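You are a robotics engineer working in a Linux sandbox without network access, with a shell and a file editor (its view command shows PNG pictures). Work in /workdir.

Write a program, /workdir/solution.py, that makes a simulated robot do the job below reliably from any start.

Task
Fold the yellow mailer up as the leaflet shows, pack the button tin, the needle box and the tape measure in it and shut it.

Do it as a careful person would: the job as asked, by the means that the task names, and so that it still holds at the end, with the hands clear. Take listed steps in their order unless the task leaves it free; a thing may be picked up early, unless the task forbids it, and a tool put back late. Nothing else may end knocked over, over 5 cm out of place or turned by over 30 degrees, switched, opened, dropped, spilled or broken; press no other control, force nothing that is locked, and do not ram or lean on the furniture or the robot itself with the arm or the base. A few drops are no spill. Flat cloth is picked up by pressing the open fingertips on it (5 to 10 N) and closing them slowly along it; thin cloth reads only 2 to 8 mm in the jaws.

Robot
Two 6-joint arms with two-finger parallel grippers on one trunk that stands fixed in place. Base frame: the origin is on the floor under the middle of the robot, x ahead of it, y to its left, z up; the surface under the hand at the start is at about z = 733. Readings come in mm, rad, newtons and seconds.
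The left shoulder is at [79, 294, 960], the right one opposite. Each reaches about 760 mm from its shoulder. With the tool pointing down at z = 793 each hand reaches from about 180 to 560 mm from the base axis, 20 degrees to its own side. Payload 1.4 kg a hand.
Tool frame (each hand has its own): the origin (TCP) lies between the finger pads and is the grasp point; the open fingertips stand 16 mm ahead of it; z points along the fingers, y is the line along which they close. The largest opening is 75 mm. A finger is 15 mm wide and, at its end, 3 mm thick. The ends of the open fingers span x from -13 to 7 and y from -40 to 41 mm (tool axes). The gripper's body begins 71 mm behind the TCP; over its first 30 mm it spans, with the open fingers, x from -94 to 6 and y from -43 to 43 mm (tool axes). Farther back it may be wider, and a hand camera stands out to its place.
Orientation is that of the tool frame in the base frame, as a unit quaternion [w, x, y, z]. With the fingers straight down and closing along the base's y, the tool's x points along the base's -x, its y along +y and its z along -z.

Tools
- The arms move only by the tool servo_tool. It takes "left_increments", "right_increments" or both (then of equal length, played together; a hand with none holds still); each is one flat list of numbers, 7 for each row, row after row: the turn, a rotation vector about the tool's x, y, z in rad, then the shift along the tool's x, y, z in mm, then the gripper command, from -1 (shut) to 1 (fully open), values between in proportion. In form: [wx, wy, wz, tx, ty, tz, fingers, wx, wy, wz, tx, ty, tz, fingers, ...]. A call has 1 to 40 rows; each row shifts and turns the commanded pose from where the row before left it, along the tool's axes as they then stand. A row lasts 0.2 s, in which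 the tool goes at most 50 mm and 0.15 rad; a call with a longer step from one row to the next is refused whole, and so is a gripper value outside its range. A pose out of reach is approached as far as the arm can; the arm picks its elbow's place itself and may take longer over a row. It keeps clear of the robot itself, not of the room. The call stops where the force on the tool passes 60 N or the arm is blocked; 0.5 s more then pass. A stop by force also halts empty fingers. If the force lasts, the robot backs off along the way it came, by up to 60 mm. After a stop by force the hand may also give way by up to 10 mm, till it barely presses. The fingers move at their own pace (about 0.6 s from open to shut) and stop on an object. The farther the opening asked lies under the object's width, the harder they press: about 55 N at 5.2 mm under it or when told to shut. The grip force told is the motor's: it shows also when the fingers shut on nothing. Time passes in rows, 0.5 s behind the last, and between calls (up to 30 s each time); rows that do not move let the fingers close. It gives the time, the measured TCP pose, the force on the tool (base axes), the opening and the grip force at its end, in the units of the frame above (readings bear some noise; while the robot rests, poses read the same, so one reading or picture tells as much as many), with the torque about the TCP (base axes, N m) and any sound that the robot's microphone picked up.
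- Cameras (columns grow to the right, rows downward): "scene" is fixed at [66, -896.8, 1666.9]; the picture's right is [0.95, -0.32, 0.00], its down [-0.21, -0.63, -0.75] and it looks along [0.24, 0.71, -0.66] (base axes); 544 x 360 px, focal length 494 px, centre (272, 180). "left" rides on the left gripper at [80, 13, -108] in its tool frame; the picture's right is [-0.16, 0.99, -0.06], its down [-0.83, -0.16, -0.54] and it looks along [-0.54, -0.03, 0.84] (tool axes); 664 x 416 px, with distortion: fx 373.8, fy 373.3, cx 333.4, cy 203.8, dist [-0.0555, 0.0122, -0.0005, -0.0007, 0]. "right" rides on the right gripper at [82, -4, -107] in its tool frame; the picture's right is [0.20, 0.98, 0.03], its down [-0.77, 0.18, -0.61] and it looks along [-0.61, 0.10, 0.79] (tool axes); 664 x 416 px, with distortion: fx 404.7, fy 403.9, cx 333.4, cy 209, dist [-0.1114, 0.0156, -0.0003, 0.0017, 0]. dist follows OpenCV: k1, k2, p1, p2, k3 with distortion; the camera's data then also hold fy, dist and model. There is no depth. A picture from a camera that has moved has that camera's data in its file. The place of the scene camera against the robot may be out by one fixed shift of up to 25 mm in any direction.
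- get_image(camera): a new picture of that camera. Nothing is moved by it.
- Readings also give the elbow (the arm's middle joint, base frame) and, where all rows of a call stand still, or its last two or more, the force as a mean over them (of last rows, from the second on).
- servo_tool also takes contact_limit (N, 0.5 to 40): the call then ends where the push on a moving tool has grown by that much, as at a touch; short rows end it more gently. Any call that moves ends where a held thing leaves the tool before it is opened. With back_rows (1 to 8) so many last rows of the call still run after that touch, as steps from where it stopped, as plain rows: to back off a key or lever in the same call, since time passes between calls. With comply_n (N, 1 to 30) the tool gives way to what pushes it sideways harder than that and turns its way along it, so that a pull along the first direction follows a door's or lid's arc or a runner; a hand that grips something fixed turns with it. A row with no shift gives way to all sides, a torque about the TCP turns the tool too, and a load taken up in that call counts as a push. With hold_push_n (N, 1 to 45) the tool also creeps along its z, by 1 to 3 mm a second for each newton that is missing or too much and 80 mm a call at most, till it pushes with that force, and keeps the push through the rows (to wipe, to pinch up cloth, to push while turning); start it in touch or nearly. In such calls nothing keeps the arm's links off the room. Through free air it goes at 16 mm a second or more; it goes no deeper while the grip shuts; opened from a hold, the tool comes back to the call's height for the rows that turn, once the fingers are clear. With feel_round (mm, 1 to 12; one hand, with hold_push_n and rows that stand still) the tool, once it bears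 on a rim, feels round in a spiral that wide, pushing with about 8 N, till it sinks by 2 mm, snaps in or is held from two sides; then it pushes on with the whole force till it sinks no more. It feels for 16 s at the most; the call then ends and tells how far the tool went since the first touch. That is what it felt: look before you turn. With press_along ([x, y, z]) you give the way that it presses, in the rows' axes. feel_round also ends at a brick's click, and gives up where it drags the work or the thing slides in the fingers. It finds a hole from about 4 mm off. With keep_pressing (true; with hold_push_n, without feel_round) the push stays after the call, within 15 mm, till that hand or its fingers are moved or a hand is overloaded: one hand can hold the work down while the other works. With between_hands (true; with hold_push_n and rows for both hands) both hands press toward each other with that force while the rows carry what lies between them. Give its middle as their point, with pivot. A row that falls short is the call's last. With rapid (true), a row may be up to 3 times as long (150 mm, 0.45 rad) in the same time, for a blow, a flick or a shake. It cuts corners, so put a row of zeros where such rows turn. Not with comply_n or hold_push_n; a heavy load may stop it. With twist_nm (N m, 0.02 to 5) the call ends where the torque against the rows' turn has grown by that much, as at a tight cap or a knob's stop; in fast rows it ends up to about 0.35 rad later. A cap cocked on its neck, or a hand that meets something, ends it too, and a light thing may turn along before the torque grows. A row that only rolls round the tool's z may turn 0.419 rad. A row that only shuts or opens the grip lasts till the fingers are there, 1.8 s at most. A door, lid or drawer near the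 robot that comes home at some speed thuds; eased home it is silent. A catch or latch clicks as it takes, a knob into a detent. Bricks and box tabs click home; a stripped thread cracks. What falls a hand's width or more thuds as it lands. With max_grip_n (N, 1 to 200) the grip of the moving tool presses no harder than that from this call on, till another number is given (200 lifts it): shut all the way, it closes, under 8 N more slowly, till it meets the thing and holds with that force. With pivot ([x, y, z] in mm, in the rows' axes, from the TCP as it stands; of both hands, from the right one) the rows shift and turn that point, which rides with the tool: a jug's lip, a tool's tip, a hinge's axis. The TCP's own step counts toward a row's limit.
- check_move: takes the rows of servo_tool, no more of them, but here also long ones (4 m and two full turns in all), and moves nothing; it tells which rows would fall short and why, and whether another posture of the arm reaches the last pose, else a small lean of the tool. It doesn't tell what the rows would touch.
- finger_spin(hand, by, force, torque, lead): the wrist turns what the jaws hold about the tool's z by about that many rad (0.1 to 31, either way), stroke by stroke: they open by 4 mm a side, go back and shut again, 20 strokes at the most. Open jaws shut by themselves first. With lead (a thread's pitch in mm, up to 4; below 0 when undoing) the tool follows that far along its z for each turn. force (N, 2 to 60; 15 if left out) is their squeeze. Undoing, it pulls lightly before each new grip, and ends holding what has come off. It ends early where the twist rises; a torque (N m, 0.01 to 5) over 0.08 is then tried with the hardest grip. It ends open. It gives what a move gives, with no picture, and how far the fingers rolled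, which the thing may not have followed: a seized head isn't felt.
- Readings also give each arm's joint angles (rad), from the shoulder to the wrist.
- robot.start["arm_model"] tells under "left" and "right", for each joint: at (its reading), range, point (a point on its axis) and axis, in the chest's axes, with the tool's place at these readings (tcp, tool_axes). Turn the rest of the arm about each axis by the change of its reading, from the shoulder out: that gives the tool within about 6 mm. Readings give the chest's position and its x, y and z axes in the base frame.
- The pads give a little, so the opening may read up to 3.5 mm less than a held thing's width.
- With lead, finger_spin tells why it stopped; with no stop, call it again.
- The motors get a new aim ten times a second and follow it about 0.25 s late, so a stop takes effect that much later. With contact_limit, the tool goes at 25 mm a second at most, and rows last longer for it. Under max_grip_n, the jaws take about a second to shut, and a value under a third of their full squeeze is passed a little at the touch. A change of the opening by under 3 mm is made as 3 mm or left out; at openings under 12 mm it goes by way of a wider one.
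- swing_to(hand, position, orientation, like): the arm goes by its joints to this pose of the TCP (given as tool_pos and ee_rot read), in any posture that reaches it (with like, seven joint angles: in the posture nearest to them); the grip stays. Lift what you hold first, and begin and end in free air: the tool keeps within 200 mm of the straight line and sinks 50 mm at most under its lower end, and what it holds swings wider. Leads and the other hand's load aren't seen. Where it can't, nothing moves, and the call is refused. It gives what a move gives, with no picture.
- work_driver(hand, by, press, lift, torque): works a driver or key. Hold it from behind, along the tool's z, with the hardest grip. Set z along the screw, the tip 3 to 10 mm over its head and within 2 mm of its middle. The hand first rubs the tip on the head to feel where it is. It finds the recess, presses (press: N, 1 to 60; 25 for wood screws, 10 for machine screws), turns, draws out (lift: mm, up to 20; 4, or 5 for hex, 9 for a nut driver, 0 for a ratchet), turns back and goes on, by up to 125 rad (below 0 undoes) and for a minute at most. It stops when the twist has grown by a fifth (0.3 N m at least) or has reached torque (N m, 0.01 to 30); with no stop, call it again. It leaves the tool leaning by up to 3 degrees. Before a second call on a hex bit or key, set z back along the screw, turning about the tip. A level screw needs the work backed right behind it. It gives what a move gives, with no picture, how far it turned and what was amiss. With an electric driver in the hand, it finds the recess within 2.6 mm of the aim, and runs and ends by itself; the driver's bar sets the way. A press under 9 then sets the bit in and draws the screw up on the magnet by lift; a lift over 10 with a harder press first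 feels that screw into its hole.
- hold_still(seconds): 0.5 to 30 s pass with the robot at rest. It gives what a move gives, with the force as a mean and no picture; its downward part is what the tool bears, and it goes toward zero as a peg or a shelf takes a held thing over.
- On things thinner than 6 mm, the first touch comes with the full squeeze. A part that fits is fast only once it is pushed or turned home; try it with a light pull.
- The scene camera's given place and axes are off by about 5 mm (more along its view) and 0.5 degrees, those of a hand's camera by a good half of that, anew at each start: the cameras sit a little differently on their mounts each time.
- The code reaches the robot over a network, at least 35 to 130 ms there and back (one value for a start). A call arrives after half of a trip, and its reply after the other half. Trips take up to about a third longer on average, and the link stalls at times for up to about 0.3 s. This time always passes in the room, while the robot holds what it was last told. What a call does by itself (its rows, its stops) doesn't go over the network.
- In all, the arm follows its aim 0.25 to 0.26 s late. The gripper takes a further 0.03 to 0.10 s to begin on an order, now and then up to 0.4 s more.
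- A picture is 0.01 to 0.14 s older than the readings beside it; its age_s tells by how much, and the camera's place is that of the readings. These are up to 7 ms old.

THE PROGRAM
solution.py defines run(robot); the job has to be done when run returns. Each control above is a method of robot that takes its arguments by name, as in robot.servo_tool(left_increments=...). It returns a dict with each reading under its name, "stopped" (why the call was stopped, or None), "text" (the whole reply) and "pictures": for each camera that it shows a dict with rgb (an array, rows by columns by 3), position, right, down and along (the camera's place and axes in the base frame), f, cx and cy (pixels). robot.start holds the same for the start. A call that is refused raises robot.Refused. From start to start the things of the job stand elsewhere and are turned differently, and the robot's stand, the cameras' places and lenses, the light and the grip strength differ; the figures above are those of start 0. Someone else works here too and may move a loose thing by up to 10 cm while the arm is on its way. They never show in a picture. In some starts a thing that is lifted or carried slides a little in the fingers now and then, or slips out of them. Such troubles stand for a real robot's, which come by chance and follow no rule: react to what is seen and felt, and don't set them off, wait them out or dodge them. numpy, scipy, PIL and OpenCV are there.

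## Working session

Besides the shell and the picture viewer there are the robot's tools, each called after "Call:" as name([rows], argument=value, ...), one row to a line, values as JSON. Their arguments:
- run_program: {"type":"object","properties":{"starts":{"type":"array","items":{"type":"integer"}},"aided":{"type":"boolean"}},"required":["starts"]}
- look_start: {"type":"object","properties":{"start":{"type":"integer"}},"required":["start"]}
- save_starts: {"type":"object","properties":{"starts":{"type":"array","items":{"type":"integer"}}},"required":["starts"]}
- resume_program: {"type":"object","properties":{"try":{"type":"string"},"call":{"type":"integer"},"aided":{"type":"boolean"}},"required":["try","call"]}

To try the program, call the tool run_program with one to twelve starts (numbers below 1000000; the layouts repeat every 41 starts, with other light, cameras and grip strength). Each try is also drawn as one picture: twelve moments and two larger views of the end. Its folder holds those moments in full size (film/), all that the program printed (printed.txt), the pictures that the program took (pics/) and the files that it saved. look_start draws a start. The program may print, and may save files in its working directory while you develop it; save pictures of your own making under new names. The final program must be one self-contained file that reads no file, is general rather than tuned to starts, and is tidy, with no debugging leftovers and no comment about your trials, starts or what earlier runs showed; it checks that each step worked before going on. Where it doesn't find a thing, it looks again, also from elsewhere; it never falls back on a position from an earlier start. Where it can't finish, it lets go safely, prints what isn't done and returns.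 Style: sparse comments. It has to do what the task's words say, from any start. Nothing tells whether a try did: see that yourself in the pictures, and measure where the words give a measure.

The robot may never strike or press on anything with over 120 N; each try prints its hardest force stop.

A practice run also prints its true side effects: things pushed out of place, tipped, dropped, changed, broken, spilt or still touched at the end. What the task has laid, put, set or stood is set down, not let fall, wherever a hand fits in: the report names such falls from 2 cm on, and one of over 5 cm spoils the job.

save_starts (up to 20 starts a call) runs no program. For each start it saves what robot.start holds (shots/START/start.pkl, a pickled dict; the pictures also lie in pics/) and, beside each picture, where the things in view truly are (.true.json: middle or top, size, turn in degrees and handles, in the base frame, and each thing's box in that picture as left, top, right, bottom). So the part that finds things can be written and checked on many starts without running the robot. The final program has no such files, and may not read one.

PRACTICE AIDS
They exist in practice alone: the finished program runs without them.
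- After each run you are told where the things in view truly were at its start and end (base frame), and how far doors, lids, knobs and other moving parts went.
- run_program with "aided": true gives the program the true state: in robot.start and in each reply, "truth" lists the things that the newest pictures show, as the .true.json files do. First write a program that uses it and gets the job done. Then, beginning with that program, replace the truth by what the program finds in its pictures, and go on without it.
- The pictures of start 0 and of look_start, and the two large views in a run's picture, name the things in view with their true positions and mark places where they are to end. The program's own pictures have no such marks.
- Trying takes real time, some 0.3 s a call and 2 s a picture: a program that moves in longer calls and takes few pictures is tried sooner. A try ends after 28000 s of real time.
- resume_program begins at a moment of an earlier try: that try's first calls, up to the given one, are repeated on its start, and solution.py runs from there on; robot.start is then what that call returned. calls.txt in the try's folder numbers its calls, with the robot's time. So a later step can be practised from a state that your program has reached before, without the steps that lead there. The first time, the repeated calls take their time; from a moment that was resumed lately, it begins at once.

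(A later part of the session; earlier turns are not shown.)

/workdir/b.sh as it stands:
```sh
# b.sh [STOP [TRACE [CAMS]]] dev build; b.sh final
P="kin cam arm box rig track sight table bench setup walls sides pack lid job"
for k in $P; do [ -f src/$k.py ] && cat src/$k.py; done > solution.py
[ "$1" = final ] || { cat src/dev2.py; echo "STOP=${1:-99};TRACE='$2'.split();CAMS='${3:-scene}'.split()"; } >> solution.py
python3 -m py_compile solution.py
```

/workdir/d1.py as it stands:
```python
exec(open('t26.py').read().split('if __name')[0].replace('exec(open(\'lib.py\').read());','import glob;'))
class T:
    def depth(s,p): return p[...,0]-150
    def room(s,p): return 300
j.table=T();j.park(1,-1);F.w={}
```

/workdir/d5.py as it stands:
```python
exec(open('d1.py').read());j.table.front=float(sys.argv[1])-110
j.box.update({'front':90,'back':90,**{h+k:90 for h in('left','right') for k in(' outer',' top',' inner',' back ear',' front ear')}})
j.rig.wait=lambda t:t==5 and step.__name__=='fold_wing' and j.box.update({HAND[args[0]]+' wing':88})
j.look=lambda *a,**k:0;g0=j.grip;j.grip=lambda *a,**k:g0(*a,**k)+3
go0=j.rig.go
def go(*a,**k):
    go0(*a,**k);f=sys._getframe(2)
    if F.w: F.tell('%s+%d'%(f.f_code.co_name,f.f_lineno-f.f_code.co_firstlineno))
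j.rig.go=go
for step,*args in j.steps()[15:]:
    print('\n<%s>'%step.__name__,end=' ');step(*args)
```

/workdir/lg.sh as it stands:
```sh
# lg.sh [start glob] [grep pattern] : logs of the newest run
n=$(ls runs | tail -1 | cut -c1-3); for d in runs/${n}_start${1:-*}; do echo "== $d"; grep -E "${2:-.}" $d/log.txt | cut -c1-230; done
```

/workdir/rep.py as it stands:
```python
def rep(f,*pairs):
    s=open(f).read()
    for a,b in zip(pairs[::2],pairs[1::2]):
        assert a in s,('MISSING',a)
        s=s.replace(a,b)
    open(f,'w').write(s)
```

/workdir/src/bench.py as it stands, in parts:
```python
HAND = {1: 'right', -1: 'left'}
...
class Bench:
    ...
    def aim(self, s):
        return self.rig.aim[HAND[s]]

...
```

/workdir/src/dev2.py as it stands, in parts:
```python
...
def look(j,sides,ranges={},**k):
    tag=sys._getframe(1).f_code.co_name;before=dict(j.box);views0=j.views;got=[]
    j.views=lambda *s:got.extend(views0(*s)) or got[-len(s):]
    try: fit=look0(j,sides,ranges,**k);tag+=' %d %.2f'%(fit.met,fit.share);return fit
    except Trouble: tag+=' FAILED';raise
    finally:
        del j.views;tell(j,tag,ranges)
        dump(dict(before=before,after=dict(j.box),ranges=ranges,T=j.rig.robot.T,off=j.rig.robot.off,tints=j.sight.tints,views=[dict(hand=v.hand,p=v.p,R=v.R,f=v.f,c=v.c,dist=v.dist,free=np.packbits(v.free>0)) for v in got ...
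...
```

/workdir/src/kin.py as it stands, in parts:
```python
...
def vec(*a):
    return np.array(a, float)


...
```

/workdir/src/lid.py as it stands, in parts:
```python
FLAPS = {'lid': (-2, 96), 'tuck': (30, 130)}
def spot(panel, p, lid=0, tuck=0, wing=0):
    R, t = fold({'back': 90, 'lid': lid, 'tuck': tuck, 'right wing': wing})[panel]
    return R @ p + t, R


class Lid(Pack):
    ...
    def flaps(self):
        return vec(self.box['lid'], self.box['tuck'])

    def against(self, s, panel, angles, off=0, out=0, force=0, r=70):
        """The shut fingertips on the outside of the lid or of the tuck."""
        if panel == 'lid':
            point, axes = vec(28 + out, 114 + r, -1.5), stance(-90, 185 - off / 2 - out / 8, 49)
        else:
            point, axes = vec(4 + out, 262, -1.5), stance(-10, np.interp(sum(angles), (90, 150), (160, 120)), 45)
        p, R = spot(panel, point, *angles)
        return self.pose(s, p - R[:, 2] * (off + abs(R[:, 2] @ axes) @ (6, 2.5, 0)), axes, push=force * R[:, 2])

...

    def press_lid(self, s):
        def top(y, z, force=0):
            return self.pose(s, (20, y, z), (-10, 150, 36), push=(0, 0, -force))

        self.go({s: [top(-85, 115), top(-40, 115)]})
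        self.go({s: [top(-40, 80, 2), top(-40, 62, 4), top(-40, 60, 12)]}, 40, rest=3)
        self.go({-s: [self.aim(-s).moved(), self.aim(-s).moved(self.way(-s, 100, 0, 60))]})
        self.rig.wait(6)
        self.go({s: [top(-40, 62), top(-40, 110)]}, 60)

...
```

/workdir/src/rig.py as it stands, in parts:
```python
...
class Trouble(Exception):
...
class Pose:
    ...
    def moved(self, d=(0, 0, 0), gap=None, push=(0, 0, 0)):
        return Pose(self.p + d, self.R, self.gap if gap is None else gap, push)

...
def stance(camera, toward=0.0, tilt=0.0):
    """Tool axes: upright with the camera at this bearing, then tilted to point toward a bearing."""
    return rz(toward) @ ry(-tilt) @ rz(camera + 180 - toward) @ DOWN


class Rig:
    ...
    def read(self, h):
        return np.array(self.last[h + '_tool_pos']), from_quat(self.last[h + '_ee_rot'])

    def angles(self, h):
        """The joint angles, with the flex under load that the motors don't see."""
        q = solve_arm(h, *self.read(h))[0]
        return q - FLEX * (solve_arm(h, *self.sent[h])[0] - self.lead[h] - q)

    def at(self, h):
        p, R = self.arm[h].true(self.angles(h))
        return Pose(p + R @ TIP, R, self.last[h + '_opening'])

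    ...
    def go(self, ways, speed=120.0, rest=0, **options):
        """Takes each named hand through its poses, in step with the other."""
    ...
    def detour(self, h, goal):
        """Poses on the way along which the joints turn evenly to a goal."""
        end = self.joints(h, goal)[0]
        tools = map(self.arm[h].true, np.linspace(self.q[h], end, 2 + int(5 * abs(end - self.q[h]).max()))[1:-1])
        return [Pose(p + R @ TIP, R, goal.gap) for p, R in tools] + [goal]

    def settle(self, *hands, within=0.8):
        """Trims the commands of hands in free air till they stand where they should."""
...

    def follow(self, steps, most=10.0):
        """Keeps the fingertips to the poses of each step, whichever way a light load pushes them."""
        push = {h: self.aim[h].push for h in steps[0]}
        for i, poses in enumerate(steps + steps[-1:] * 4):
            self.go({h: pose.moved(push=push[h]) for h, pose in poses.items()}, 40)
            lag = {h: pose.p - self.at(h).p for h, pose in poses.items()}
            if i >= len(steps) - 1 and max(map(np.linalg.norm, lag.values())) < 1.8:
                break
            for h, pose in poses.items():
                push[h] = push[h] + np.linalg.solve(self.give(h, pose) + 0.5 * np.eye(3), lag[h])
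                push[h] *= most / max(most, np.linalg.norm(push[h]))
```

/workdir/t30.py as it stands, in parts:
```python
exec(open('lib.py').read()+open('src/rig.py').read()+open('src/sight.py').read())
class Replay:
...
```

Call:
resume_program(try="086_start7", call=803, aided=true)

```text
start 7: the program ran to its end; ended at 1329 s after 89 calls; force stops 0; side effects: mk box lid is still touched; mk box flap is still touched; picture: runs/090_start7/film.png
truly, at the start (base frame, mm): yellow mailer middle [553.0, -67.0, 728.0], turned 76.0 degrees; button tin middle [671.0, -401.0, 738.0], turned -22.0 degrees; yellow mailer inside top [549.0, -66.0, 729.0], turned 76.0 degrees; needle box middle [584.0, 292.0, 736.0], turned -95.0 degrees; tape measure middle [413.0, 263.0, 736.0], turned -35.0 degrees; yellow mailer right lid wing middle [411.0, 79.0, 728.0], turned to 0.0 degrees (shut 90.0, open 0.0); yellow mailer tuck flap middle [308.0, -5.0, 728.0], turned to -0.0 degrees (shut 90.0, open 0.0); yellow mailer lid middle [386.0, -25.0, 728.0], turned to -0.0 degrees (shut 90.0, open 0.0); yellow mailer right back ear middle [500.0, 71.0, 728.0], turned to 0.0 degrees (shut 90.0, open 0.0); yellow mailer back wall middle [469.0, -46.0, 728.0], turned to -0.0 degrees (shut 90.0, open 0.0); yellow mailer left lid wing middle [359.0, -128.0, 728.0], turned to 0.0 degrees (shut 90.0, open 0.0); yellow mailer right wall top middle [591.0, 85.0, 728.0], turned to 0.0 degrees (shut 90.0, open 0.0); yellow mailer right outer wall middle [584.0, 55.0, 728.0], turned to -0.0 degrees (shut 90.0, open 0.0); yellow mailer right inner wall middle [599.0, 115.0, 728.0], turned to 0.0 degrees (shut 90.0, open 0.0); yellow mailer left inner wall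 middle [507.0, -248.0, 728.0], turned to 0.0 degrees (shut 90.0, open 0.0); yellow mailer left back ear middle [441.0, -163.0, 728.0], turned to 0.0 degrees (shut 90.0, open 0.0)
truly, at the end (base frame, mm): yellow mailer middle [417.0, -7.0, 728.0], turned -87.0 degrees; button tin middle [451.0, -49.0, 741.0], turned 97.0 degrees; yellow mailer inside top [421.0, -7.0, 729.0], turned -87.0 degrees; needle box middle [415.0, 4.0, 739.0], turned 3.0 degrees; tape measure middle [445.0, 49.0, 739.0], turned -113.0 degrees; yellow mailer tuck flap middle [376.0, -9.0, 827.0], turned to 112.6 degrees (shut 90.0, open 0.0); yellow mailer lid middle [428.0, -6.0, 817.0], turned to 52.6 degrees (shut 90.0, open 0.0); yellow mailer front wall middle [358.0, -10.0, 755.0], turned to 89.6 degrees (shut 90.0, open 0.0); yellow mailer back wall middle [475.0, -3.0, 756.0], turned to 91.4 degrees (shut 90.0, open 0.0); yellow mailer right lid wing middle [420.0, -95.0, 801.0], turned to 88.0 degrees (shut 90.0, open 0.0); yellow mailer right wall top middle [423.0, -102.0, 783.0], turned to 92.2 degrees (shut 90.0, open 0.0); yellow mailer left lid wing middle [410.0, 81.0, 801.0], turned to 87.7 degrees (shut 90.0, open 0.0); yellow mailer right inner wall middle [423.0, -98.0, 756.0], turned to 87.1 degrees (shut 90.0, open 0.0); yellow mailer right outer wall middle [423.0, -105.0, 756.0], turned to 89.5 degrees (shut 90.0, open 0.0); yellow mailer left wall top middle [411.0, 88.0, 783.0], turned to 93.9 degrees (shut 90.0, open 0.0); yellow mailer left outer wall middle [411.0, 91.0, 756.0], turned to 89.5 degrees (shut 90.0, open 0.0)
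truly, parts that move: yellow mailer right lid wing turns from 90 (shut) to 0 (open) degrees: 0 at the start, 0 to 88 on the way, 88 at the end; yellow mailer tuck flap turns from 90 (shut) to 0 (open) degrees: -0 at the start, -0 to 112.7 on the way, 112.6 at the end; yellow mailer lid turns from 90 (shut) to 0 (open) degrees: -0 at the start, -0.6 to 53.7 on the way, 52.6 at the end; yellow mailer right back ear turns from 90 (shut) to 0 (open) degrees: 0 at the start, 0 to 0 on the way, 0 at the end; yellow mailer back wall turns from 90 (shut) to 0 (open) degrees: -0 at the start, -0 to 91.4 on the way, 91.4 at the end; yellow mailer left lid wing turns from 90 (shut) to 0 (open) degrees: 0 at the start, 0 to 87.7 on the way, 87.7 at the end; yellow mailer right wall top turns from 90 (shut) to 0 (open) degrees: 0 at the start, 0 to 92.2 on the way, 92.2 at the end; yellow mailer right outer wall turns from 90 (shut) to 0 (open) degrees: -0 at the start, -0 to 89.5 on the way, 89.5 at the end
```

```bash
cd /workdir && sh lg.sh | head -70
```

```text
== runs/090_start7
resumed /workdir/ck2/7_341.7_170.2_893.6_340.8_-176.4_894.9_1256.7.pkl [ 341.7  170.2  893.6  340.9 -176.6  894.9 1256.7]
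 807 1258s find_mailer 897 0.83: lid=-1~-2 tuck=57~55 box(408,-5,-86) err(2,-1,-1)
    814 e(0,2,4)P(0,0,-1) L5 T58 r(34,-6)(415,-7,-86,0)
    818 e(1,0,2)P(1,1,-3) L5 T60 r(34,-5)(415,-7,-86,0)
    827 e(1,0,-2)P(0,0,0) e(1,1,3)P(1,0,-3) L9 T67 r(31,-5)(415,-7,-86,0)
    831 e(-1,-1,0)P(-1,0,0) e(2,1,3)P(1,1,-4) L12 T87 r(34,-6)(415,-7,-86,0)
    835 e(0,-1,-1)P(0,0,0) e(2,-1,1)P(0,1,-4) L13 T89 r(34,-6)(415,-7,-86,0)
    839 e(1,0,0)P(0,0,0) e(0,0,1)P(0,0,-5) L18 T91 r(33,-6)(415,-7,-86,0)
    843 e(1,0,0)P(0,0,0) e(0,-1,0)P(0,2,-5) L27 T93 r(34,-6)(415,-7,-86,0)
    847 e(-1,0,0)P(0,0,1) e(0,-3,-4)P(0,3,-5) L37 T94 r(34,-6)(415,-7,-86,0)
    851 e(2,1,1)P(1,0,1) e(0,-2,-2)P(0,3,-4) L44 T94 r(34,-5)(415,-7,-86,0)
    855 e(0,1,0)P(0,0,0) e(-1,-1,-2)P(-1,3,-3) L53 T94 r(34,-5)(415,-7,-86,0)
    859 e(-1,-1,0)P(0,0,1) e(-1,-1,-2)P(0,3,-2) L53 T94 r(34,-5)(415,-7,-86,0)
 865 1307s tuck_in 292 0.80: lid=52~53 tuck=93~91 box(408,-3,-86) err(1,1,0) l e(-1,1,-1) P(0,3,-2) g0
    869 e(0,0,0)P(0,3,-2) L54 T102 r(35,-3)(417,-7,-87,0)
    873 e(-1,-2,-3)P(0,4,-1) L53 T105 r(39,-3)(417,-7,-87,0)
 877 1316s drive 285 0.79: lid=52~52 tuck=107~105 box(408,-2,-86) err(1,2,0) r e(1,-2,-1) P(0,-3,-4) g0 l e(-1,0,-1) P(0,4,-1) g0
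    881 e(-4,-1,-4)P(0,5,-2) L53 T111 r(52,-3)(417,-7,-87,0)
    885 e(1,0,-2)P(1,4,-1) L53 T113 r(55,-2)(417,-7,-87,0)
 889 1325s drive 315 0.82: lid=53~52 tuck=113~113 box(409,-3,-86) err(1,1,0) r e(3,-2,-2) P(0,-5,-6) g0 l e(0,0,-2) P(1,3,0) g0
Traceback (most recent call last):
  File "solution.py", line 1818, in run
    name=step.__name__;j.perform(step,*args) if hasattr(j,'perform') else step(*args)
                                                                          ~~~~^^^^^^^
  File "solution.py", line 1713, in shut
    self.tuck_in(s)
    ~~~~~~~~~~~~^^^
  File "solution.py", line 1696, in tuck_in
    self.drive(-s, goal, slack)
    ~~~~~~~~~~^^^^^^^^^^^^^^^^^
  File "solution.py", line 1678, in drive
    raise Trouble('the tuck does not follow the fingertips')
<run_path>.Trouble: the tuck does not follow the fingertips
 892 1325s end: box(409,-3,-86) err(1,1,0) r e(3,-2,-2) P(0,-5,-6) g0 l e(0,0,-2) P(1,3,0) g0
real 142s
```

```bash
cd /workdir && python3 - <<'E'
from rep import rep
s=open('src/lid.py').read();i=s.index('    def against(');k=s.index('    def press_lid(')
open('src/lid.py','w').write(s[:i]+'''    def against(self, s, panel, angles, off=0, out=0, force=0):
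        """The shut fingertips on the outside of the lid or of the tuck."""
        if panel == 'lid':
            point = vec(28 + out - angles[0] / 4, np.interp(angles[0], (15, 50), (184, 156)), -1.5)
            axes = stance(-90, 185 - off / 2 - out / 8, 49)
        else:
            point, axes = vec(4 + out, 260, -1.5), stance(-10, np.interp(sum(angles), (90, 150), (160, 120)), 45)
        p, R = spot(panel, point, *angles)
        return self.pose(s, p - R[:, 2] * (off + abs(R[:, 2] @ axes) @ (6, 2.5, 0)), axes, push=force * R[:, 2])

    def meet(self, s, panel):
        beside, near = (self.against(s, panel, self.flaps(), 16, out) for out in (115, 0))
        self.go({s: [*self.rig.detour(HAND[s], beside), near]})
        self.go({s: self.against(s, panel, self.flaps(), 4)}, 60)
        self.rig.settle(HAND[s])

    def swing_flaps(self, goal, *touches):
        """Takes lid and tuck to these angles. A touch names a side, its panel and how far off that it seems."""
        steps = np.linspace(self.flaps(), goal, 2 + int(abs((goal - self.flaps()) / (2.5, 4)).max()))[1:]
        self.rig.follow([{HAND[s]: self.against(s, panel, angles, off) for s, panel, off in touches} for angles in steps])
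        self.box.update(lid=goal[0], tuck=goal[1])

    def drive(self, s, goal, slack):
        def touch(side, panel):
            pose = self.against(side, panel, self.flaps(), force=1)
            if np.linalg.norm(pose.p - self.at(side).p) > 22:
                raise Trouble('the fingertips have lost the ' + panel)
            return side, panel, (pose.p - self.at(side).p) @ pose.push

        for _ in range(4):
            self.swing_flaps(goal, touch(s, 'lid'), touch(-s, 'tuck'))
            self.look(HAND, FLAPS)
            if (abs(goal - self.flaps()) < slack).all():
                return
        raise Trouble('lid and tuck do not follow the fingertips')

    def tuck_in(self, s):
        """The other hand steers the tuck behind the front wall; this one helps the lid down and holds the mailer."""
        lid, tuck = self.flaps()
        self.meet(-s, 'tuck')
        self.swing_flaps((lid + 7, tuck + 12), (-s, 'tuck', 0))
        self.meet(s, 'lid')
        for goal in ((lid + 15, 90), (50, 93)):
            self.swing_flaps(goal, (s, 'lid', 0), (-s, 'tuck', 0))
        self.go({s: self.against(s, 'lid', self.flaps(), force=6)}, rest=2)
        self.look(HAND, FLAPS)
        for goal, slack in (((55, 103), (6, 10)), ((58, 114), (3.5, 5)), ((72, 112), (3, 9))):
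            self.drive(s, goal, slack)
        self.go({-s: self.at(-s).moved(gap=0)}, 30, rest=1)
        self.go({-s: self.aim(-s).moved(-35 * self.aim(-s).R[:, 2])}, 40)

'''+s[k:])
rep('src/rig.py',"def follow(self, steps, most=10.0)","def follow(self, steps, most=12.0)")
E
sh b.sh 99 "follow press_lid" "scene"; for x in 385 430; do for y in -84 -96; do python3 dry.py $x "$(sed "s/^j.rig.go=go/j.rig.go=go;j.box['yaw']=$y;j.box['y']=-10/" d5.py)" 2>&1 | tail -4 | tr '\n' ' '| cut -c1-700; echo; done; done
```

```text
<fold_wing>  <fold_wing>  <crease_tuck>  <shut> end ;  

<fold_wing>  <fold_wing>  <crease_tuck>  <shut> end ;  

<fold_wing>  <fold_wing>  <crease_tuck>  <shut> end ;  

<fold_wing>  <fold_wing>  <crease_tuck>  <shut> end ;  
```

Call:
resume_program(try="086_start7", call=803, aided=true)

```text
start 7: the program ran to its end; ended at 1357 s after 129 calls; force stops 0; side effects: mk box flap is still touched; picture: runs/091_start7/film.png
truly, at the start (base frame, mm): yellow mailer middle [553.0, -67.0, 728.0], turned 76.0 degrees; button tin middle [671.0, -401.0, 738.0], turned -22.0 degrees; yellow mailer inside top [549.0, -66.0, 729.0], turned 76.0 degrees; needle box middle [584.0, 292.0, 736.0], turned -95.0 degrees; tape measure middle [413.0, 263.0, 736.0], turned -35.0 degrees; yellow mailer right lid wing middle [411.0, 79.0, 728.0], turned to 0.0 degrees (shut 90.0, open 0.0); yellow mailer tuck flap middle [308.0, -5.0, 728.0], turned to -0.0 degrees (shut 90.0, open 0.0); yellow mailer lid middle [386.0, -25.0, 728.0], turned to -0.0 degrees (shut 90.0, open 0.0); yellow mailer right back ear middle [500.0, 71.0, 728.0], turned to 0.0 degrees (shut 90.0, open 0.0); yellow mailer back wall middle [469.0, -46.0,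 728.0], turned to -0.0 degrees (shut 90.0, open 0.0); yellow mailer left lid wing middle [359.0, -128.0, 728.0], turned to 0.0 degrees (shut 90.0, open 0.0); yellow mailer right wall top middle [591.0, 85.0, 728.0], turned to 0.0 degrees (shut 90.0, open 0.0); yellow mailer right outer wall middle [584.0, 55.0, 728.0], turned to -0.0 degrees (shut 90.0, open 0.0); yellow mailer right inner wall middle [599.0, 115.0, 728.0], turned to 0.0 degrees (shut 90.0, open 0.0); yellow mailer left inner wall middle [507.0, -248.0, 728.0], turned to 0.0 degrees (shut 90.0, open 0.0); yellow mailer left back ear middle [441.0, -163.0, 728.0], turned to 0.0 degrees (shut 90.0, open 0.0)
truly, at the end (base frame, mm): yellow mailer middle [458.0, -8.0, 728.0], turned -89.0 degrees; yellow mailer inside top [462.0, -8.0, 729.0], turned -89.0 degrees; needle box middle [450.0, 2.0, 739.0], turned 1.0 degrees; tape measure middle [482.0, 47.0, 739.0], turned -116.0 degrees; yellow mailer tuck flap middle [397.0, -9.0, 816.0], turned to 73.5 degrees (shut 90.0, open 0.0); yellow mailer lid middle [464.0, -8.0, 809.0], turned to 62.7 degrees (shut 90.0, open 0.0); yellow mailer right lid wing middle [455.0, -96.0, 791.0], turned to 88.0 degrees (shut 90.0, open 0.0); yellow mailer front wall middle [398.0, -9.0, 755.0], turned to 89.6 degrees (shut 90.0, open 0.0); yellow mailer right wall top middle [459.0, -104.0, 783.0], turned to 92.2 degrees (shut 90.0, open 0.0); yellow mailer back wall middle [516.0, -8.0, 756.0], turned to 90.8 degrees (shut 90.0, open 0.0); yellow mailer right inner wall middle [459.0, -100.0, 756.0], turned to 87.1 degrees (shut 90.0, open 0.0); yellow mailer right outer wall middle [459.0, -107.0, 756.0], turned to 89.5 degrees (shut 90.0, open 0.0); yellow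 mailer left lid wing middle [453.0, 79.0, 791.0], turned to 88.0 degrees (shut 90.0, open 0.0); yellow mailer left wall top middle [457.0, 87.0, 783.0], turned to 93.9 degrees (shut 90.0, open 0.0); yellow mailer left outer wall middle [457.0, 90.0, 756.0], turned to 89.5 degrees (shut 90.0, open 0.0); leaflet middle [853.0, -86.0, 859.0], turned -82.0 degrees
truly, parts that move: yellow mailer right lid wing turns from 90 (shut) to 0 (open) degrees: 0 at the start, 0 to 88.2 on the way, 88 at the end; yellow mailer tuck flap turns from 90 (shut) to 0 (open) degrees: -0 at the start, -0 to 97.2 on the way, 73.5 at the end; yellow mailer lid turns from 90 (shut) to 0 (open) degrees: -0 at the start, -0.6 to 68.7 on the way, 62.7 at the end; yellow mailer right back ear turns from 90 (shut) to 0 (open) degrees: 0 at the start, 0 to 0 on the way, 0 at the end; yellow mailer back wall turns from 90 (shut) to 0 (open) degrees: -0 at the start, -0 to 91.4 on the way, 90.8 at the end; yellow mailer left lid wing turns from 90 (shut) to 0 (open) degrees: 0 at the start, 0 to 88.2 on the way, 88 at the end; yellow mailer right wall top turns from 90 (shut) to 0 (open) degrees: 0 at the start, 0 to 92.2 on the way, 92.2 at the end; yellow mailer right outer wall turns from 90 (shut) to 0 (open) degrees: -0 at the start, -0 to 89.5 on the way, 89.5 at the end
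```

```bash
cd /workdir && sh lg.sh | tail -n +13 | head -50
```

```text
    857 e(0,0,-2)P(1,0,1) e(-2,-1,-3)P(-1,3,-4) L45 T97 r(34,-6)(415,-7,-86,0)
    861 e(0,1,1)P(1,0,1) e(-3,-2,-3)P(0,3,-4) L50 T97 r(34,-6)(415,-7,-86,0)
    865 e(0,0,-1)P(1,0,1) e(-3,-1,-4)P(1,4,-3) L50 T97 r(34,-5)(415,-7,-86,0)
 869 1308s tuck_in 321 0.79: lid=51~49 tuck=95~98 box(407,-3,-86) err(1,1,-1) r e(1,-3,-4) P(0,-4,-5) g0 l e(-4,-3,-5) P(1,4,-3) g0
    873 e(-2,-4,-2)P(-1,-4,-4) e(-2,-3,-4)P(0,5,-1) L62 T97 r(22,-4)(415,-7,-86,0)
    877 e(-2,-4,-1)P(1,-2,-3) e(-1,1,1)P(0,6,0) L65 T78 r(11,1)(420,-6,-88,0)
 881 1317s drive 289 0.94: lid=65~64 tuck=78~80 box(412,-2,-87) err(1,2,0) r e(-1,-3,-2) P(1,-1,-2) g0 l e(-1,1,1) P(1,6,0) g0
    884 e(2,0,-3)P(1,0,-3) e(2,4,7)P(1,6,-2) L67 T75 r(12,-2)(421,-5,-88,0)
    888 e(2,-1,-3)P(0,-1,-1) e(3,1,3)P(1,4,-3) L67 T69 r(7,1)(427,-5,-89,0)
    892 e(0,1,1)P(0,0,0) e(2,2,1)P(0,3,-3) L67 T66 r(5,4)(430,-4,-89,0)
 897 1329s drive 284 0.90: lid=67~66 tuck=64~64 box(423,-1,-88) err(2,0,-1) r e(0,0,0) P(0,-1,0) g0 l e(1,1,2) P(0,2,-3) g0
    899 e(0,-4,-6)P(0,-1,0) e(-5,0,-1)P(0,2,-3) L69 T63 r(25,-4)(430,-4,-89,0)
    903 e(0,2,3)P(0,-1,0) e(-2,-1,-2)P(2,3,-3) L67 T68 r(24,-2)(434,-6,-89,0)
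    907 e(0,0,-1)P(0,-1,0) e(3,-1,1)P(2,2,-2) L64 T68 r(20,1)(439,-8,-88,0)
    911 e(0,1,0)P(1,-1,0) e(1,0,0)P(1,3,-2) L63 T70 r(15,6)(445,-7,-89,0)
 914 1342s drive 270 0.91: lid=63~63 tuck=70~69 box(437,-3,-88) err(1,1,0) r e(0,0,-1) P(1,-1,0) g0 l e(1,0,-1) P(1,3,-2) g0
    918 e(-1,0,0)P(0,0,0) e(0,-2,-2)P(2,3,-3) L65 T74 r(26,-4)(445,-7,-89,0)
    922 e(1,-1,-1)P(1,0,1) e(0,-1,0)P(1,3,-3) L63 T74 r(21,1)(451,-8,-89,0)
    926 e(1,0,1)P(0,-1,1) e(1,-1,-1)P(1,4,-3) L63 T74 r(16,6)(458,-8,-89,0)
 929 1353s drive 284 0.89: lid=63~63 tuck=74~72 box(449,-4,-89) err(1,1,-1) r e(0,-1,0) P(0,-1,1) g0 l e(1,-1,-1) P(1,4,-3) g0
Traceback (most recent call last):
  File "solution.py", line 1815, in run
    name=step.__name__;j.perform(step,*args) if hasattr(j,'perform') else step(*args)
                                                                          ~~~~^^^^^^^
  File "solution.py", line 1710, in shut
    self.tuck_in(s)
    ~~~~~~~~~~~~^^^
  File "solution.py", line 1694, in tuck_in
    self.drive(s, goal, slack)
    ~~~~~~~~~~^^^^^^^^^^^^^^^^
  File "solution.py", line 1681, in drive
    raise Trouble('lid and tuck do not follow the fingertips')
<run_path>.Trouble: lid and tuck do not follow the fingertips
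 932 1353s end: box(449,-4,-89) err(1,1,-1) r e(0,-1,0) P(0,-1,1) g0 l e(1,-1,-1) P(1,4,-3) g0
real 207s
```

```bash
cd /workdir
python3 - <<'E'
from rep import rep
rep('src/lid.py',"np.interp(angles[0], (15, 50), (184, 156))","188 - angles[0] / 4","4 + out, 260,","4 + out, 262,",
"""        for goal in ((lid + 15, 90), (50, 93)):
            self.swing_flaps(goal, (s, 'lid', 0), (-s, 'tuck', 0))
        self.go({s: self.against(s, 'lid', self.flaps(), force=6)}, rest=2)
        self.look(HAND, FLAPS)
        for goal, slack in (((55, 103), (6, 10)), ((58, 114), (3.5, 5)), ((72, 112), (3, 9))):
""","""        for goal in ((lid + 15, 90), (max(25, lid + 15), 93), (max(32, lid + 15), 106)):
            self.swing_flaps(goal, (s, 'lid', 0), (-s, 'tuck', 0))
        self.look(HAND, FLAPS)
        for goal, slack in (((goal[0] + 5, 116), (6, 7)), ((58, 111), (3.5, 4.5)), ((71, 109), (3, 12))):
""")
E
sh b.sh 99 "follow press_lid" "scene"; for x in 385 430; do for y in -84 -96; do python3 dry.py $x "$(sed "s/^j.rig.go=go/j.rig.go=go;j.box['yaw']=$y;j.box['y']=-10/" d5.py)" 2>&1 | tail -4 | tr '\n' ' '| cut -c1-700; echo; done; done
```

```text
<fold_wing>  <fold_wing>  <crease_tuck>  <shut> end ;  

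<fold_wing>  <fold_wing>  <crease_tuck>  <shut> end ;  

<fold_wing>  <fold_wing>  <crease_tuck>  <shut> end ;  

<fold_wing>  <fold_wing>  <crease_tuck>  <shut> end ;  
```

Call:
resume_program(try="086_start7", call=803, aided=true)

```text
start 7: the program ran to its end; ended at 1372 s after 147 calls; force stops 0; side effects: mk box lid is still touched; mk box flap is still touched; picture: runs/092_start7/film.png
truly, at the start (base frame, mm): yellow mailer middle [553.0, -67.0, 728.0], turned 76.0 degrees; button tin middle [671.0, -401.0, 738.0], turned -22.0 degrees; yellow mailer inside top [549.0, -66.0, 729.0], turned 76.0 degrees; needle box middle [584.0, 292.0, 736.0], turned -95.0 degrees; tape measure middle [413.0, 263.0, 736.0], turned -35.0 degrees; yellow mailer right lid wing middle [411.0, 79.0, 728.0], turned to 0.0 degrees (shut 90.0, open 0.0); yellow mailer tuck flap middle [308.0, -5.0, 728.0], turned to -0.0 degrees (shut 90.0, open 0.0); yellow mailer lid middle [386.0, -25.0, 728.0], turned to -0.0 degrees (shut 90.0, open 0.0); yellow mailer right back ear middle [500.0, 71.0, 728.0], turned to 0.0 degrees (shut 90.0, open 0.0); yellow mailer back wall middle [469.0, -46.0, 728.0], turned to -0.0 degrees (shut 90.0, open 0.0); yellow mailer left lid wing middle [359.0, -128.0, 728.0], turned to 0.0 degrees (shut 90.0, open 0.0); yellow mailer right wall top middle [591.0, 85.0, 728.0], turned to 0.0 degrees (shut 90.0, open 0.0); yellow mailer right outer wall middle [584.0, 55.0, 728.0], turned to -0.0 degrees (shut 90.0, open 0.0); yellow mailer right inner wall middle [599.0, 115.0, 728.0], turned to 0.0 degrees (shut 90.0, open 0.0); yellow mailer left inner wall middle [507.0, -248.0, 728.0], turned to 0.0 degrees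 (shut 90.0, open 0.0); yellow mailer left back ear middle [441.0, -163.0, 728.0], turned to 0.0 degrees (shut 90.0, open 0.0)
truly, at the end (base frame, mm): yellow mailer middle [454.0, -2.0, 728.0], turned -93.0 degrees; needle box middle [447.0, 10.0, 739.0], turned -3.0 degrees; tape measure middle [482.0, 53.0, 739.0], turned -120.0 degrees; yellow mailer tuck flap middle [401.0, 1.0, 816.0], turned to 93.5 degrees (shut 90.0, open 0.0); yellow mailer lid middle [462.0, -2.0, 810.0], turned to 60.8 degrees (shut 90.0, open 0.0); yellow mailer front wall middle [394.0, 2.0, 755.0], turned to 89.6 degrees (shut 90.0, open 0.0); yellow mailer right lid wing middle [446.0, -89.0, 794.0], turned to 88.0 degrees (shut 90.0, open 0.0); yellow mailer right wall top middle [448.0, -97.0, 783.0], turned to 92.2 degrees (shut 90.0, open 0.0); yellow mailer back wall middle [512.0, -5.0, 756.0], turned to 90.5 degrees (shut 90.0, open 0.0); yellow mailer right inner wall middle [449.0, -93.0, 756.0], turned to 87.1 degrees (shut 90.0, open 0.0); yellow mailer right outer wall middle [448.0, -100.0, 756.0], turned to 89.5 degrees (shut 90.0, open 0.0); yellow mailer left lid wing middle [455.0, 86.0, 794.0], turned to 87.9 degrees (shut 90.0, open 0.0); yellow mailer left wall top middle [459.0, 93.0, 783.0], turned to 93.9 degrees (shut 90.0, open 0.0); yellow mailer left outer wall middle [459.0, 97.0, 756.0], turned to 89.5 degrees (shut 90.0, open 0.0); leaflet middle [853.0, -86.0, 859.0], turned -82.0 degrees
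truly, parts that move: yellow mailer right lid wing turns from 90 (shut) to 0 (open) degrees: 0 at the start, 0 to 88.2 on the way, 88 at the end; yellow mailer tuck flap turns from 90 (shut) to 0 (open) degrees: -0 at the start, -0 to 114.6 on the way, 93.5 at the end; yellow mailer lid turns from 90 (shut) to 0 (open) degrees: -0 at the start, -0.6 to 67.9 on the way, 60.8 at the end; yellow mailer right back ear turns from 90 (shut) to 0 (open) degrees: 0 at the start, 0 to 0 on the way, 0 at the end; yellow mailer back wall turns from 90 (shut) to 0 (open) degrees: -0 at the start, -0 to 91.4 on the way, 90.5 at the end; yellow mailer left lid wing turns from 90 (shut) to 0 (open) degrees: 0 at the start, 0 to 88.2 on the way, 87.9 at the end; yellow mailer right wall top turns from 90 (shut) to 0 (open) degrees: 0 at the start, 0 to 92.2 on the way, 92.2 at the end; yellow mailer right outer wall turns from 90 (shut) to 0 (open) degrees: -0 at the start, -0 to 89.5 on the way, 89.5 at the end
```

```bash
cd /workdir && sh lg.sh | tail -n +9 | head -50
```

```text
    840 e(-1,-1,-2)P(0,0,0) e(1,-5,-2)P(0,0,-5) L25 T93 r(34,-7)(415,-7,-86,0)
    844 e(0,-1,-2)P(0,0,0) e(1,-3,-1)P(0,2,-5) L26 T94 r(34,-6)(415,-7,-86,0)
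    848 e(0,0,-1)P(0,0,0) e(1,-1,-1)P(-1,3,-5) L29 T103 r(34,-6)(415,-7,-86,0)
    852 e(0,-1,0)P(0,0,0) e(0,-1,-2)P(-1,3,-5) L33 T110 r(33,-6)(415,-7,-86,0)
    856 e(0,1,1)P(0,0,0) e(0,0,-1)P(-2,2,-3) L31 T111 r(35,-7)(415,-7,-86,0)
 859 1301s tuck_in 312 0.81: lid=31~30 tuck=111~114 box(407,-4,-86) err(1,0,-1) r e(0,1,1) P(0,0,0) g0 l e(0,0,-1) P(-2,2,-3) g0
    863 e(-1,2,2)P(0,0,0) e(-5,-2,-6)P(-1,2,-4) L33 T115 r(48,-5)(415,-7,-86,0)
    867 e(0,1,2)P(0,-1,-1) e(-6,-2,-6)P(0,2,-1) L32 T114 r(48,-4)(415,-7,-86,0)
 871 1311s drive 321 0.77: lid=32~30 tuck=114~117 box(407,-3,-86) err(1,1,-1) r e(0,2,2) P(0,-2,-1) g0 l e(-6,-2,-6) P(1,1,-1) g0
    874 e(-1,6,4)P(1,-3,-1) e(0,-4,-2)P(1,3,-1) L31 T109 r(45,-5)(415,-7,-86,0)
    878 e(1,3,3)P(0,-5,-3) e(0,-3,-3)P(1,4,0) L36 T111 r(40,-5)(415,-7,-86,0)
 883 1321s drive 314 0.73: lid=38~36 tuck=112~112 box(407,-3,-86) err(1,1,-1) r e(1,1,1) P(-1,-6,-4) g0 l e(0,-2,-2) P(0,4,1) g0
    885 e(1,1,1)P(-1,-6,-4) e(2,0,1)P(0,4,1) L38 T111 r(32,-5)(415,-7,-86,0)
    889 e(-1,-2,1)P(-2,-5,-5) e(2,1,4)P(0,6,-1) L48 T113 r(23,-6)(415,-7,-86,0)
    893 e(1,-5,-1)P(-1,-4,-5) e(1,-1,-1)P(0,7,-2) L59 T113 r(23,-5)(415,-7,-87,0)
    897 e(-1,-3,-1)P(0,-2,-4) e(-4,2,-2)P(0,6,-1) L64 T110 r(24,-1)(418,-6,-88,0)
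    901 e(-1,-1,-2)P(2,-1,-3) e(-1,2,0)P(1,4,1) L64 T106 r(22,1)(419,-5,-88,0)
 904 1335s drive 311 0.81: lid=64~64 tuck=106~106 box(412,-2,-87) err(3,0,0) r e(-1,-1,-2) P(1,-1,-3) g0 l e(-1,2,-1) P(1,4,1) g0
    908 e(1,0,-2)P(1,-1,-2) e(-1,5,3)P(0,4,-1) L64 T98 r(17,6)(429,-3,-91,0)
    912 e(1,-1,-2)P(1,-2,-1) e(1,2,3)P(1,3,-2) L64 T91 r(17,5)(429,-3,-91,0)
 916 1344s drive 302 0.86: lid=64~63 tuck=91~92 box(422,0,-89) err(2,0,1) r e(1,-1,-2) P(1,-1,-1) g0 l e(1,1,2) P(1,3,-3) g0
    919 e(1,-2,-4)P(0,-1,-1) e(1,-1,0)P(0,4,-3) L67 T87 r(22,-1)(432,-2,-91,0)
    923 e(0,1,1)P(0,-1,0) e(-2,0,-2)P(1,5,-4) L64 T88 r(22,8)(442,-1,-92,0)
    927 e(0,0,1)P(1,-1,0) e(-2,1,-2)P(1,3,-2) L64 T88 r(22,8)(442,-1,-92,0)
 931 1356s drive 305 0.87: lid=64~64 tuck=88~88 box(434,2,-91) err(1,0,0) r e(0,0,1) P(1,-1,0) g0 l e(-2,1,-2) P(1,3,-2) g0
    934 e(-1,-1,-2)P(1,-1,0) e(1,-1,-1)P(1,3,-2) L64 T92 r(30,-2)(443,-2,-92,0)
    938 e(1,2,1)P(1,-1,1) e(0,0,0)P(0,3,-1) L61 T93 r(29,5)(451,-2,-93,0)
    942 e(-1,1,3)P(1,-1,0) e(0,1,0)P(0,3,-1) L61 T93 r(27,7)(454,-2,-93,0)
 947 1368s drive 329 0.83: lid=61~60 tuck=94~93 box(446,3,-92) err(1,2,0) r e(0,1,2) P(1,-1,-1) g0 l e(0,1,0) P(0,2,-1) g0
Traceback (most recent call last):
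  File "solution.py", line 1814, in run
    name=step.__name__;j.perform(step,*args) if hasattr(j,'perform') else step(*args)
                                                                          ~~~~^^^^^^^
  File "solution.py", line 1709, in shut
    self.tuck_in(s)
    ~~~~~~~~~~~~^^^
  File "solution.py", line 1693, in tuck_in
    self.drive(s, goal, slack)
    ~~~~~~~~~~^^^^^^^^^^^^^^^^
  File "solution.py", line 1681, in drive
    raise Trouble('lid and tuck do not follow the fingertips')
<run_path>.Trouble: lid and tuck do not follow the fingertips
 950 1368s end: box(446,3,-92) err(1,2,0) r e(0,1,2) P(1,-1,-1) g0 l e(0,1,0) P(0,2,-1) g0
real 260s
```

```bash
cd /workdir
grep -n "straddle\|def lower\|def shut\|def home" src/e13.py | head; sed -n '/^def shut/,/^def run/p' src/e13.py | cut -c1-260 | head -50; cut -c1-200 runs/064*/printed.txt | tail -22
```

```text
150:    def straddle(s,th,N=0,B=0,off=0,gap=54):
154:    def lower(s):
160:        g.go({h:straddle(s,55,off=15).moved(W(s,150,0,30))})
163:        g.go({h:[straddle(s,55,off=18),straddle(s,55,off=6)]});d.see('str',h,'scene',o)
164:    def shut(s):
168:            g.go({o:p,h:straddle(s,th,N,max(0,(d.M.T@p.push)[1]-N*cs(th)[0]-.5))},40);d.see((th,t),h,'scene',o)
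169:    def home(s):
171:        g.go({h:straddle(s,76,10,0),o:tp(-s,70,104,.6,help=200)},40);d.see('a',o,'scene')
172:        g.go({h:straddle(s,78,10,0),o:tp(-s,68,90,0,5)},40);d.see('b',o,'scene')
177:            if z==70: g.go({h:[straddle(s,78),straddle(s,78,off=10),straddle(s,78,off=10).moved(W(s,120,0,60))]})
a | lid=68 tuck=115 | box (-6,-2,2) -93 0 | l e(-9,6,-2) F(0,-2,-3) g0 r e(-1,-5,4) F(1,-3,12) g55
b | lid=84 tuck=95 | box (-6,-7,2) -93 0 | l e(-3,0,-1) F(2,2,-1) g0 r e(0,-9,-5) F(0,1,8) g54
c |  | box (-6,-7,2) -93 0 | l e(0,2,1) F(-2,-2,0) g0 r e(0,-9,-5) F(1,1,10) g54
(80, 2) |  | box (-6,-7,2) -93 0 | l e(-9,-7,-10) F(0,0,1) g0 r e(0,-9,-5) F(0,1,8) g54
(70, 3) | lid=91 tuck=88 | box (-6,-8,2) -93 0 | l e(-11,-10,-12) F(1,-2,0) g0 r e(0,-9,-8) F(-1,1,8) g54
(62, 4) |  | box (-5,-6,2) -93 0 | l e(-9,-9,-6) F(0,-1,2) g0 r e(-1,-2,-4) F(1,-1,0) g54
(60, 8) |  | box (-5,-6,2) -93 0 | l e(-9,-9,-4) F(-2,-2,11) g0 r e(-1,-2,-4) F(0,-1,0) g54
(60, 16) |  | box (-5,-6,2) -93 0 | l e(-7,-9,-4) F(-1,-1,18) g0 r e(-1,-2,-4) F(0,-1,0) g54
up |  | box (-4,-5,2) -93 0 | l e(0,1,1) F(-1,0,-2) g0 r e(-1,-2,-4) F(0,-1,0) g54
late |  | box (-4,-5,2) -93 0 | l e(0,2,1) F(0,1,-1) g0 r e(-1,-2,-4) F(0,-1,-1) g54
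CK home(1,) 497
```

```bash
cd /workdir && sed -n '144,180p' src/e13.py | cut -c1-260; cut -c1-200 runs/063*/printed.txt | tail -12
```

```text
        g.go({h:[tuckp(s,-t/6,t,F=(0,min(t/10,3),0)) for t in np.linspace(10,94,7)]},60);d.see('94',h,'scene')
        g.go({h:[tuckp(s,-8,75,F=(0,1.5,0)),tuckp(s,0,50)]});drop(s);aside(s);drop(-s);d.see('rel',h,'scene',frame=True,hands=[])
    def tp(s,th,t,k=1,off=0,help=0,r=33):
        p,R=on('tuck',{'lid':th,'tuck':t},(12,228.7+r,-1.5));n=R[:,2];S=stance(-10,np.interp(th+t,(90,150),(160,120)),45);c,sn=cs(t)
        N=np.clip(5.7*(t-45),0,250)/r;T=(min(8.7*th,165+th)-help-N*(r+114.7*c))/114.7/sn
        return Q(s,p-n*(off+abs(n@S)@(6,2.5,0)),S,0,F=k*(N*n+T*R[:,1]))
    def straddle(s,th,N=0,B=0,off=0,gap=54):
        S=stance(-54,180,57);j=S[:,1]*np.sign(S[1,1])*gap;c,sn=cs(th);n=vec(0,c,sn)
        y=60.5+6*abs(S[1,0])-j[1];z=56.5+(1.5+6*abs(S[:,0]@n)-(y-59)*c)/sn
        return Q(s,vec(15-j[0],y+off,z+off),S,gap,(0,-1,0),-N*n-vec(0,B,0))
    def lower(s):
        h,o=HAND[s],HAND[-s];up(-s,100,30);aside(-s)
        g.go({h:[tuckp(s,0,45,gap=40,out=60),tuckp(s,0,45,gap=40)]});g.go({h:tuckp(s,0,45)},rest=3)
        g.go({h:[tuckp(s,0,45,F=(0,0,-6)),tuckp(s,15,45,F=(0,0,-5)),tuckp(s,29,45,F=(0,0,-3.5))]},50);d.see('a',h,'scene')
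        g.go({o:[tp(-s,29,45,0,50),tp(-s,29,45,0,10)]});g.go({o:tp(-s,29,45,0).moved(push=(0,0,-2))},30);d.see('b',o,'scene')
        g.go({h:tuckp(s,29,45)});g.go({h:[tuckp(s,29,45,gap=30)]*2+[tuckp(s,29,45,gap=30).moved(W(s,70,0,0))]});d.see('c',o,'scene')
        g.go({h:straddle(s,55,off=15).moved(W(s,150,0,30))})
        for th,t in((35,56),(45,57),(55,58)):
            g.go({o:tp(-s,th,t)},50);d.see((th,t),h,'scene',o,hands=[o])
        g.go({h:[straddle(s,55,off=18),straddle(s,55,off=6)]});d.see('str',h,'scene',o)
    def shut(s):
        h,o=HAND[s],HAND[-s]
        for th,t,M in((55,58,0),(55,72,0),(55,86,20),(56,98,100),(58,107,170),(64,107,190),(70,106,200),(75,102,220)):
            p=tp(-s,th,t,help=M);N=M/35
            g.go({o:p,h:straddle(s,th,N,max(0,(d.M.T@p.push)[1]-N*cs(th)[0]-.5))},40);d.see((th,t),h,'scene',o)
    def home(s):
        h,o=HAND[s],HAND[-s]
        g.go({h:straddle(s,76,10,0),o:tp(-s,70,104,.6,help=200)},40);d.see('a',o,'scene')
        g.go({h:straddle(s,78,10,0),o:tp(-s,68,90,0,5)},40);d.see('b',o,'scene')
        q=lambda y,z,F=0:Q(-s,(12,y,z),(-30,150,30),0,F=(0,0,-F))
        g.go({o:[q(-85,110),q(-45,110)]});d.see('c',o,'scene')
        for z,F in((80,2),(70,3),(62,4),(60,8),(60,16)):
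            g.go({o:q(-45,z,F)},40,rest=2);d.see((z,F),o,'scene')
            if z==70: g.go({h:[straddle(s,78),straddle(s,78,off=10),straddle(s,78,off=10).moved(W(s,120,0,60))]})
        g.go({o:[q(-45,62),q(-45,130)]},60);d.see('up',o,'scene');wait(20);d.see('late',o,'scene')
    def peek(s):
        h=HAND[s];up(s,110);g.go({h:Q(s,(40,-5,70),(-150,30,8),74)});d.see('peek',h,hands=[])
(55, 58) | lid=51 | box (0,-1,2) -85 0 | l e(-3,1,-1) F(0,0,3) g0
str | tuck=65 | box (0,0,2) -85 0 | l e(-3,1,-1) F(-1,0,2) g0 r e(0,-2,-4) F(-1,7,-1) g54
CK lower(1,) 432
(55, 58) |  | box (0,0,2) -85 0 | l e(-3,1,-1) F(-1,-1,2) g0 r e(-1,1,2) F(0,5,0) g54
(55, 72) | lid=54 tuck=77 | box (-3,-1,2) -88 0 | l e(-9,1,-6) F(-1,-3,3) g0 r e(-1,-2,2) F(0,6,0) g54
(55, 86) | tuck=93 | box (-5,-3,2) -93 0 | l e(-15,4,-7) F(-4,-5,3) g0 r e(0,-5,2) F(0,11,0) g54
(56, 98) | tuck=104 | box (-6,-2,2) -93 0 | l e(-12,4,-4) F(-3,-5,2) g0 r e(1,-6,3) F(0,5,2) g54
(58, 107) | tuck=116 | box (-6,-2,2) -93 0 | l e(-9,6,0) F(2,-4,1) g0 r e(1,-5,3) F(0,1,5) g54
(64, 107) | lid=59 tuck=121 | box (-6,-2,2) -93 0 | l e(-9,8,2) F(-2,-5,-1) g0 r e(0,-5,4) F(1,3,5) g54
(70, 106) | lid=64 tuck=125 | box (-6,-2,2) -93 0 | l e(-9,11,4) F(-2,-6,2) g0 r e(-1,-5,4) F(0,4,6) g54
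(75, 102) | lid=66 tuck=128 | box (-6,-2,2) -93 0 | l e(-8,15,9) F(3,-3,-1) g0 r e(-1,-5,6) F(1,4,8) g54
CK shut(1,) 465
```

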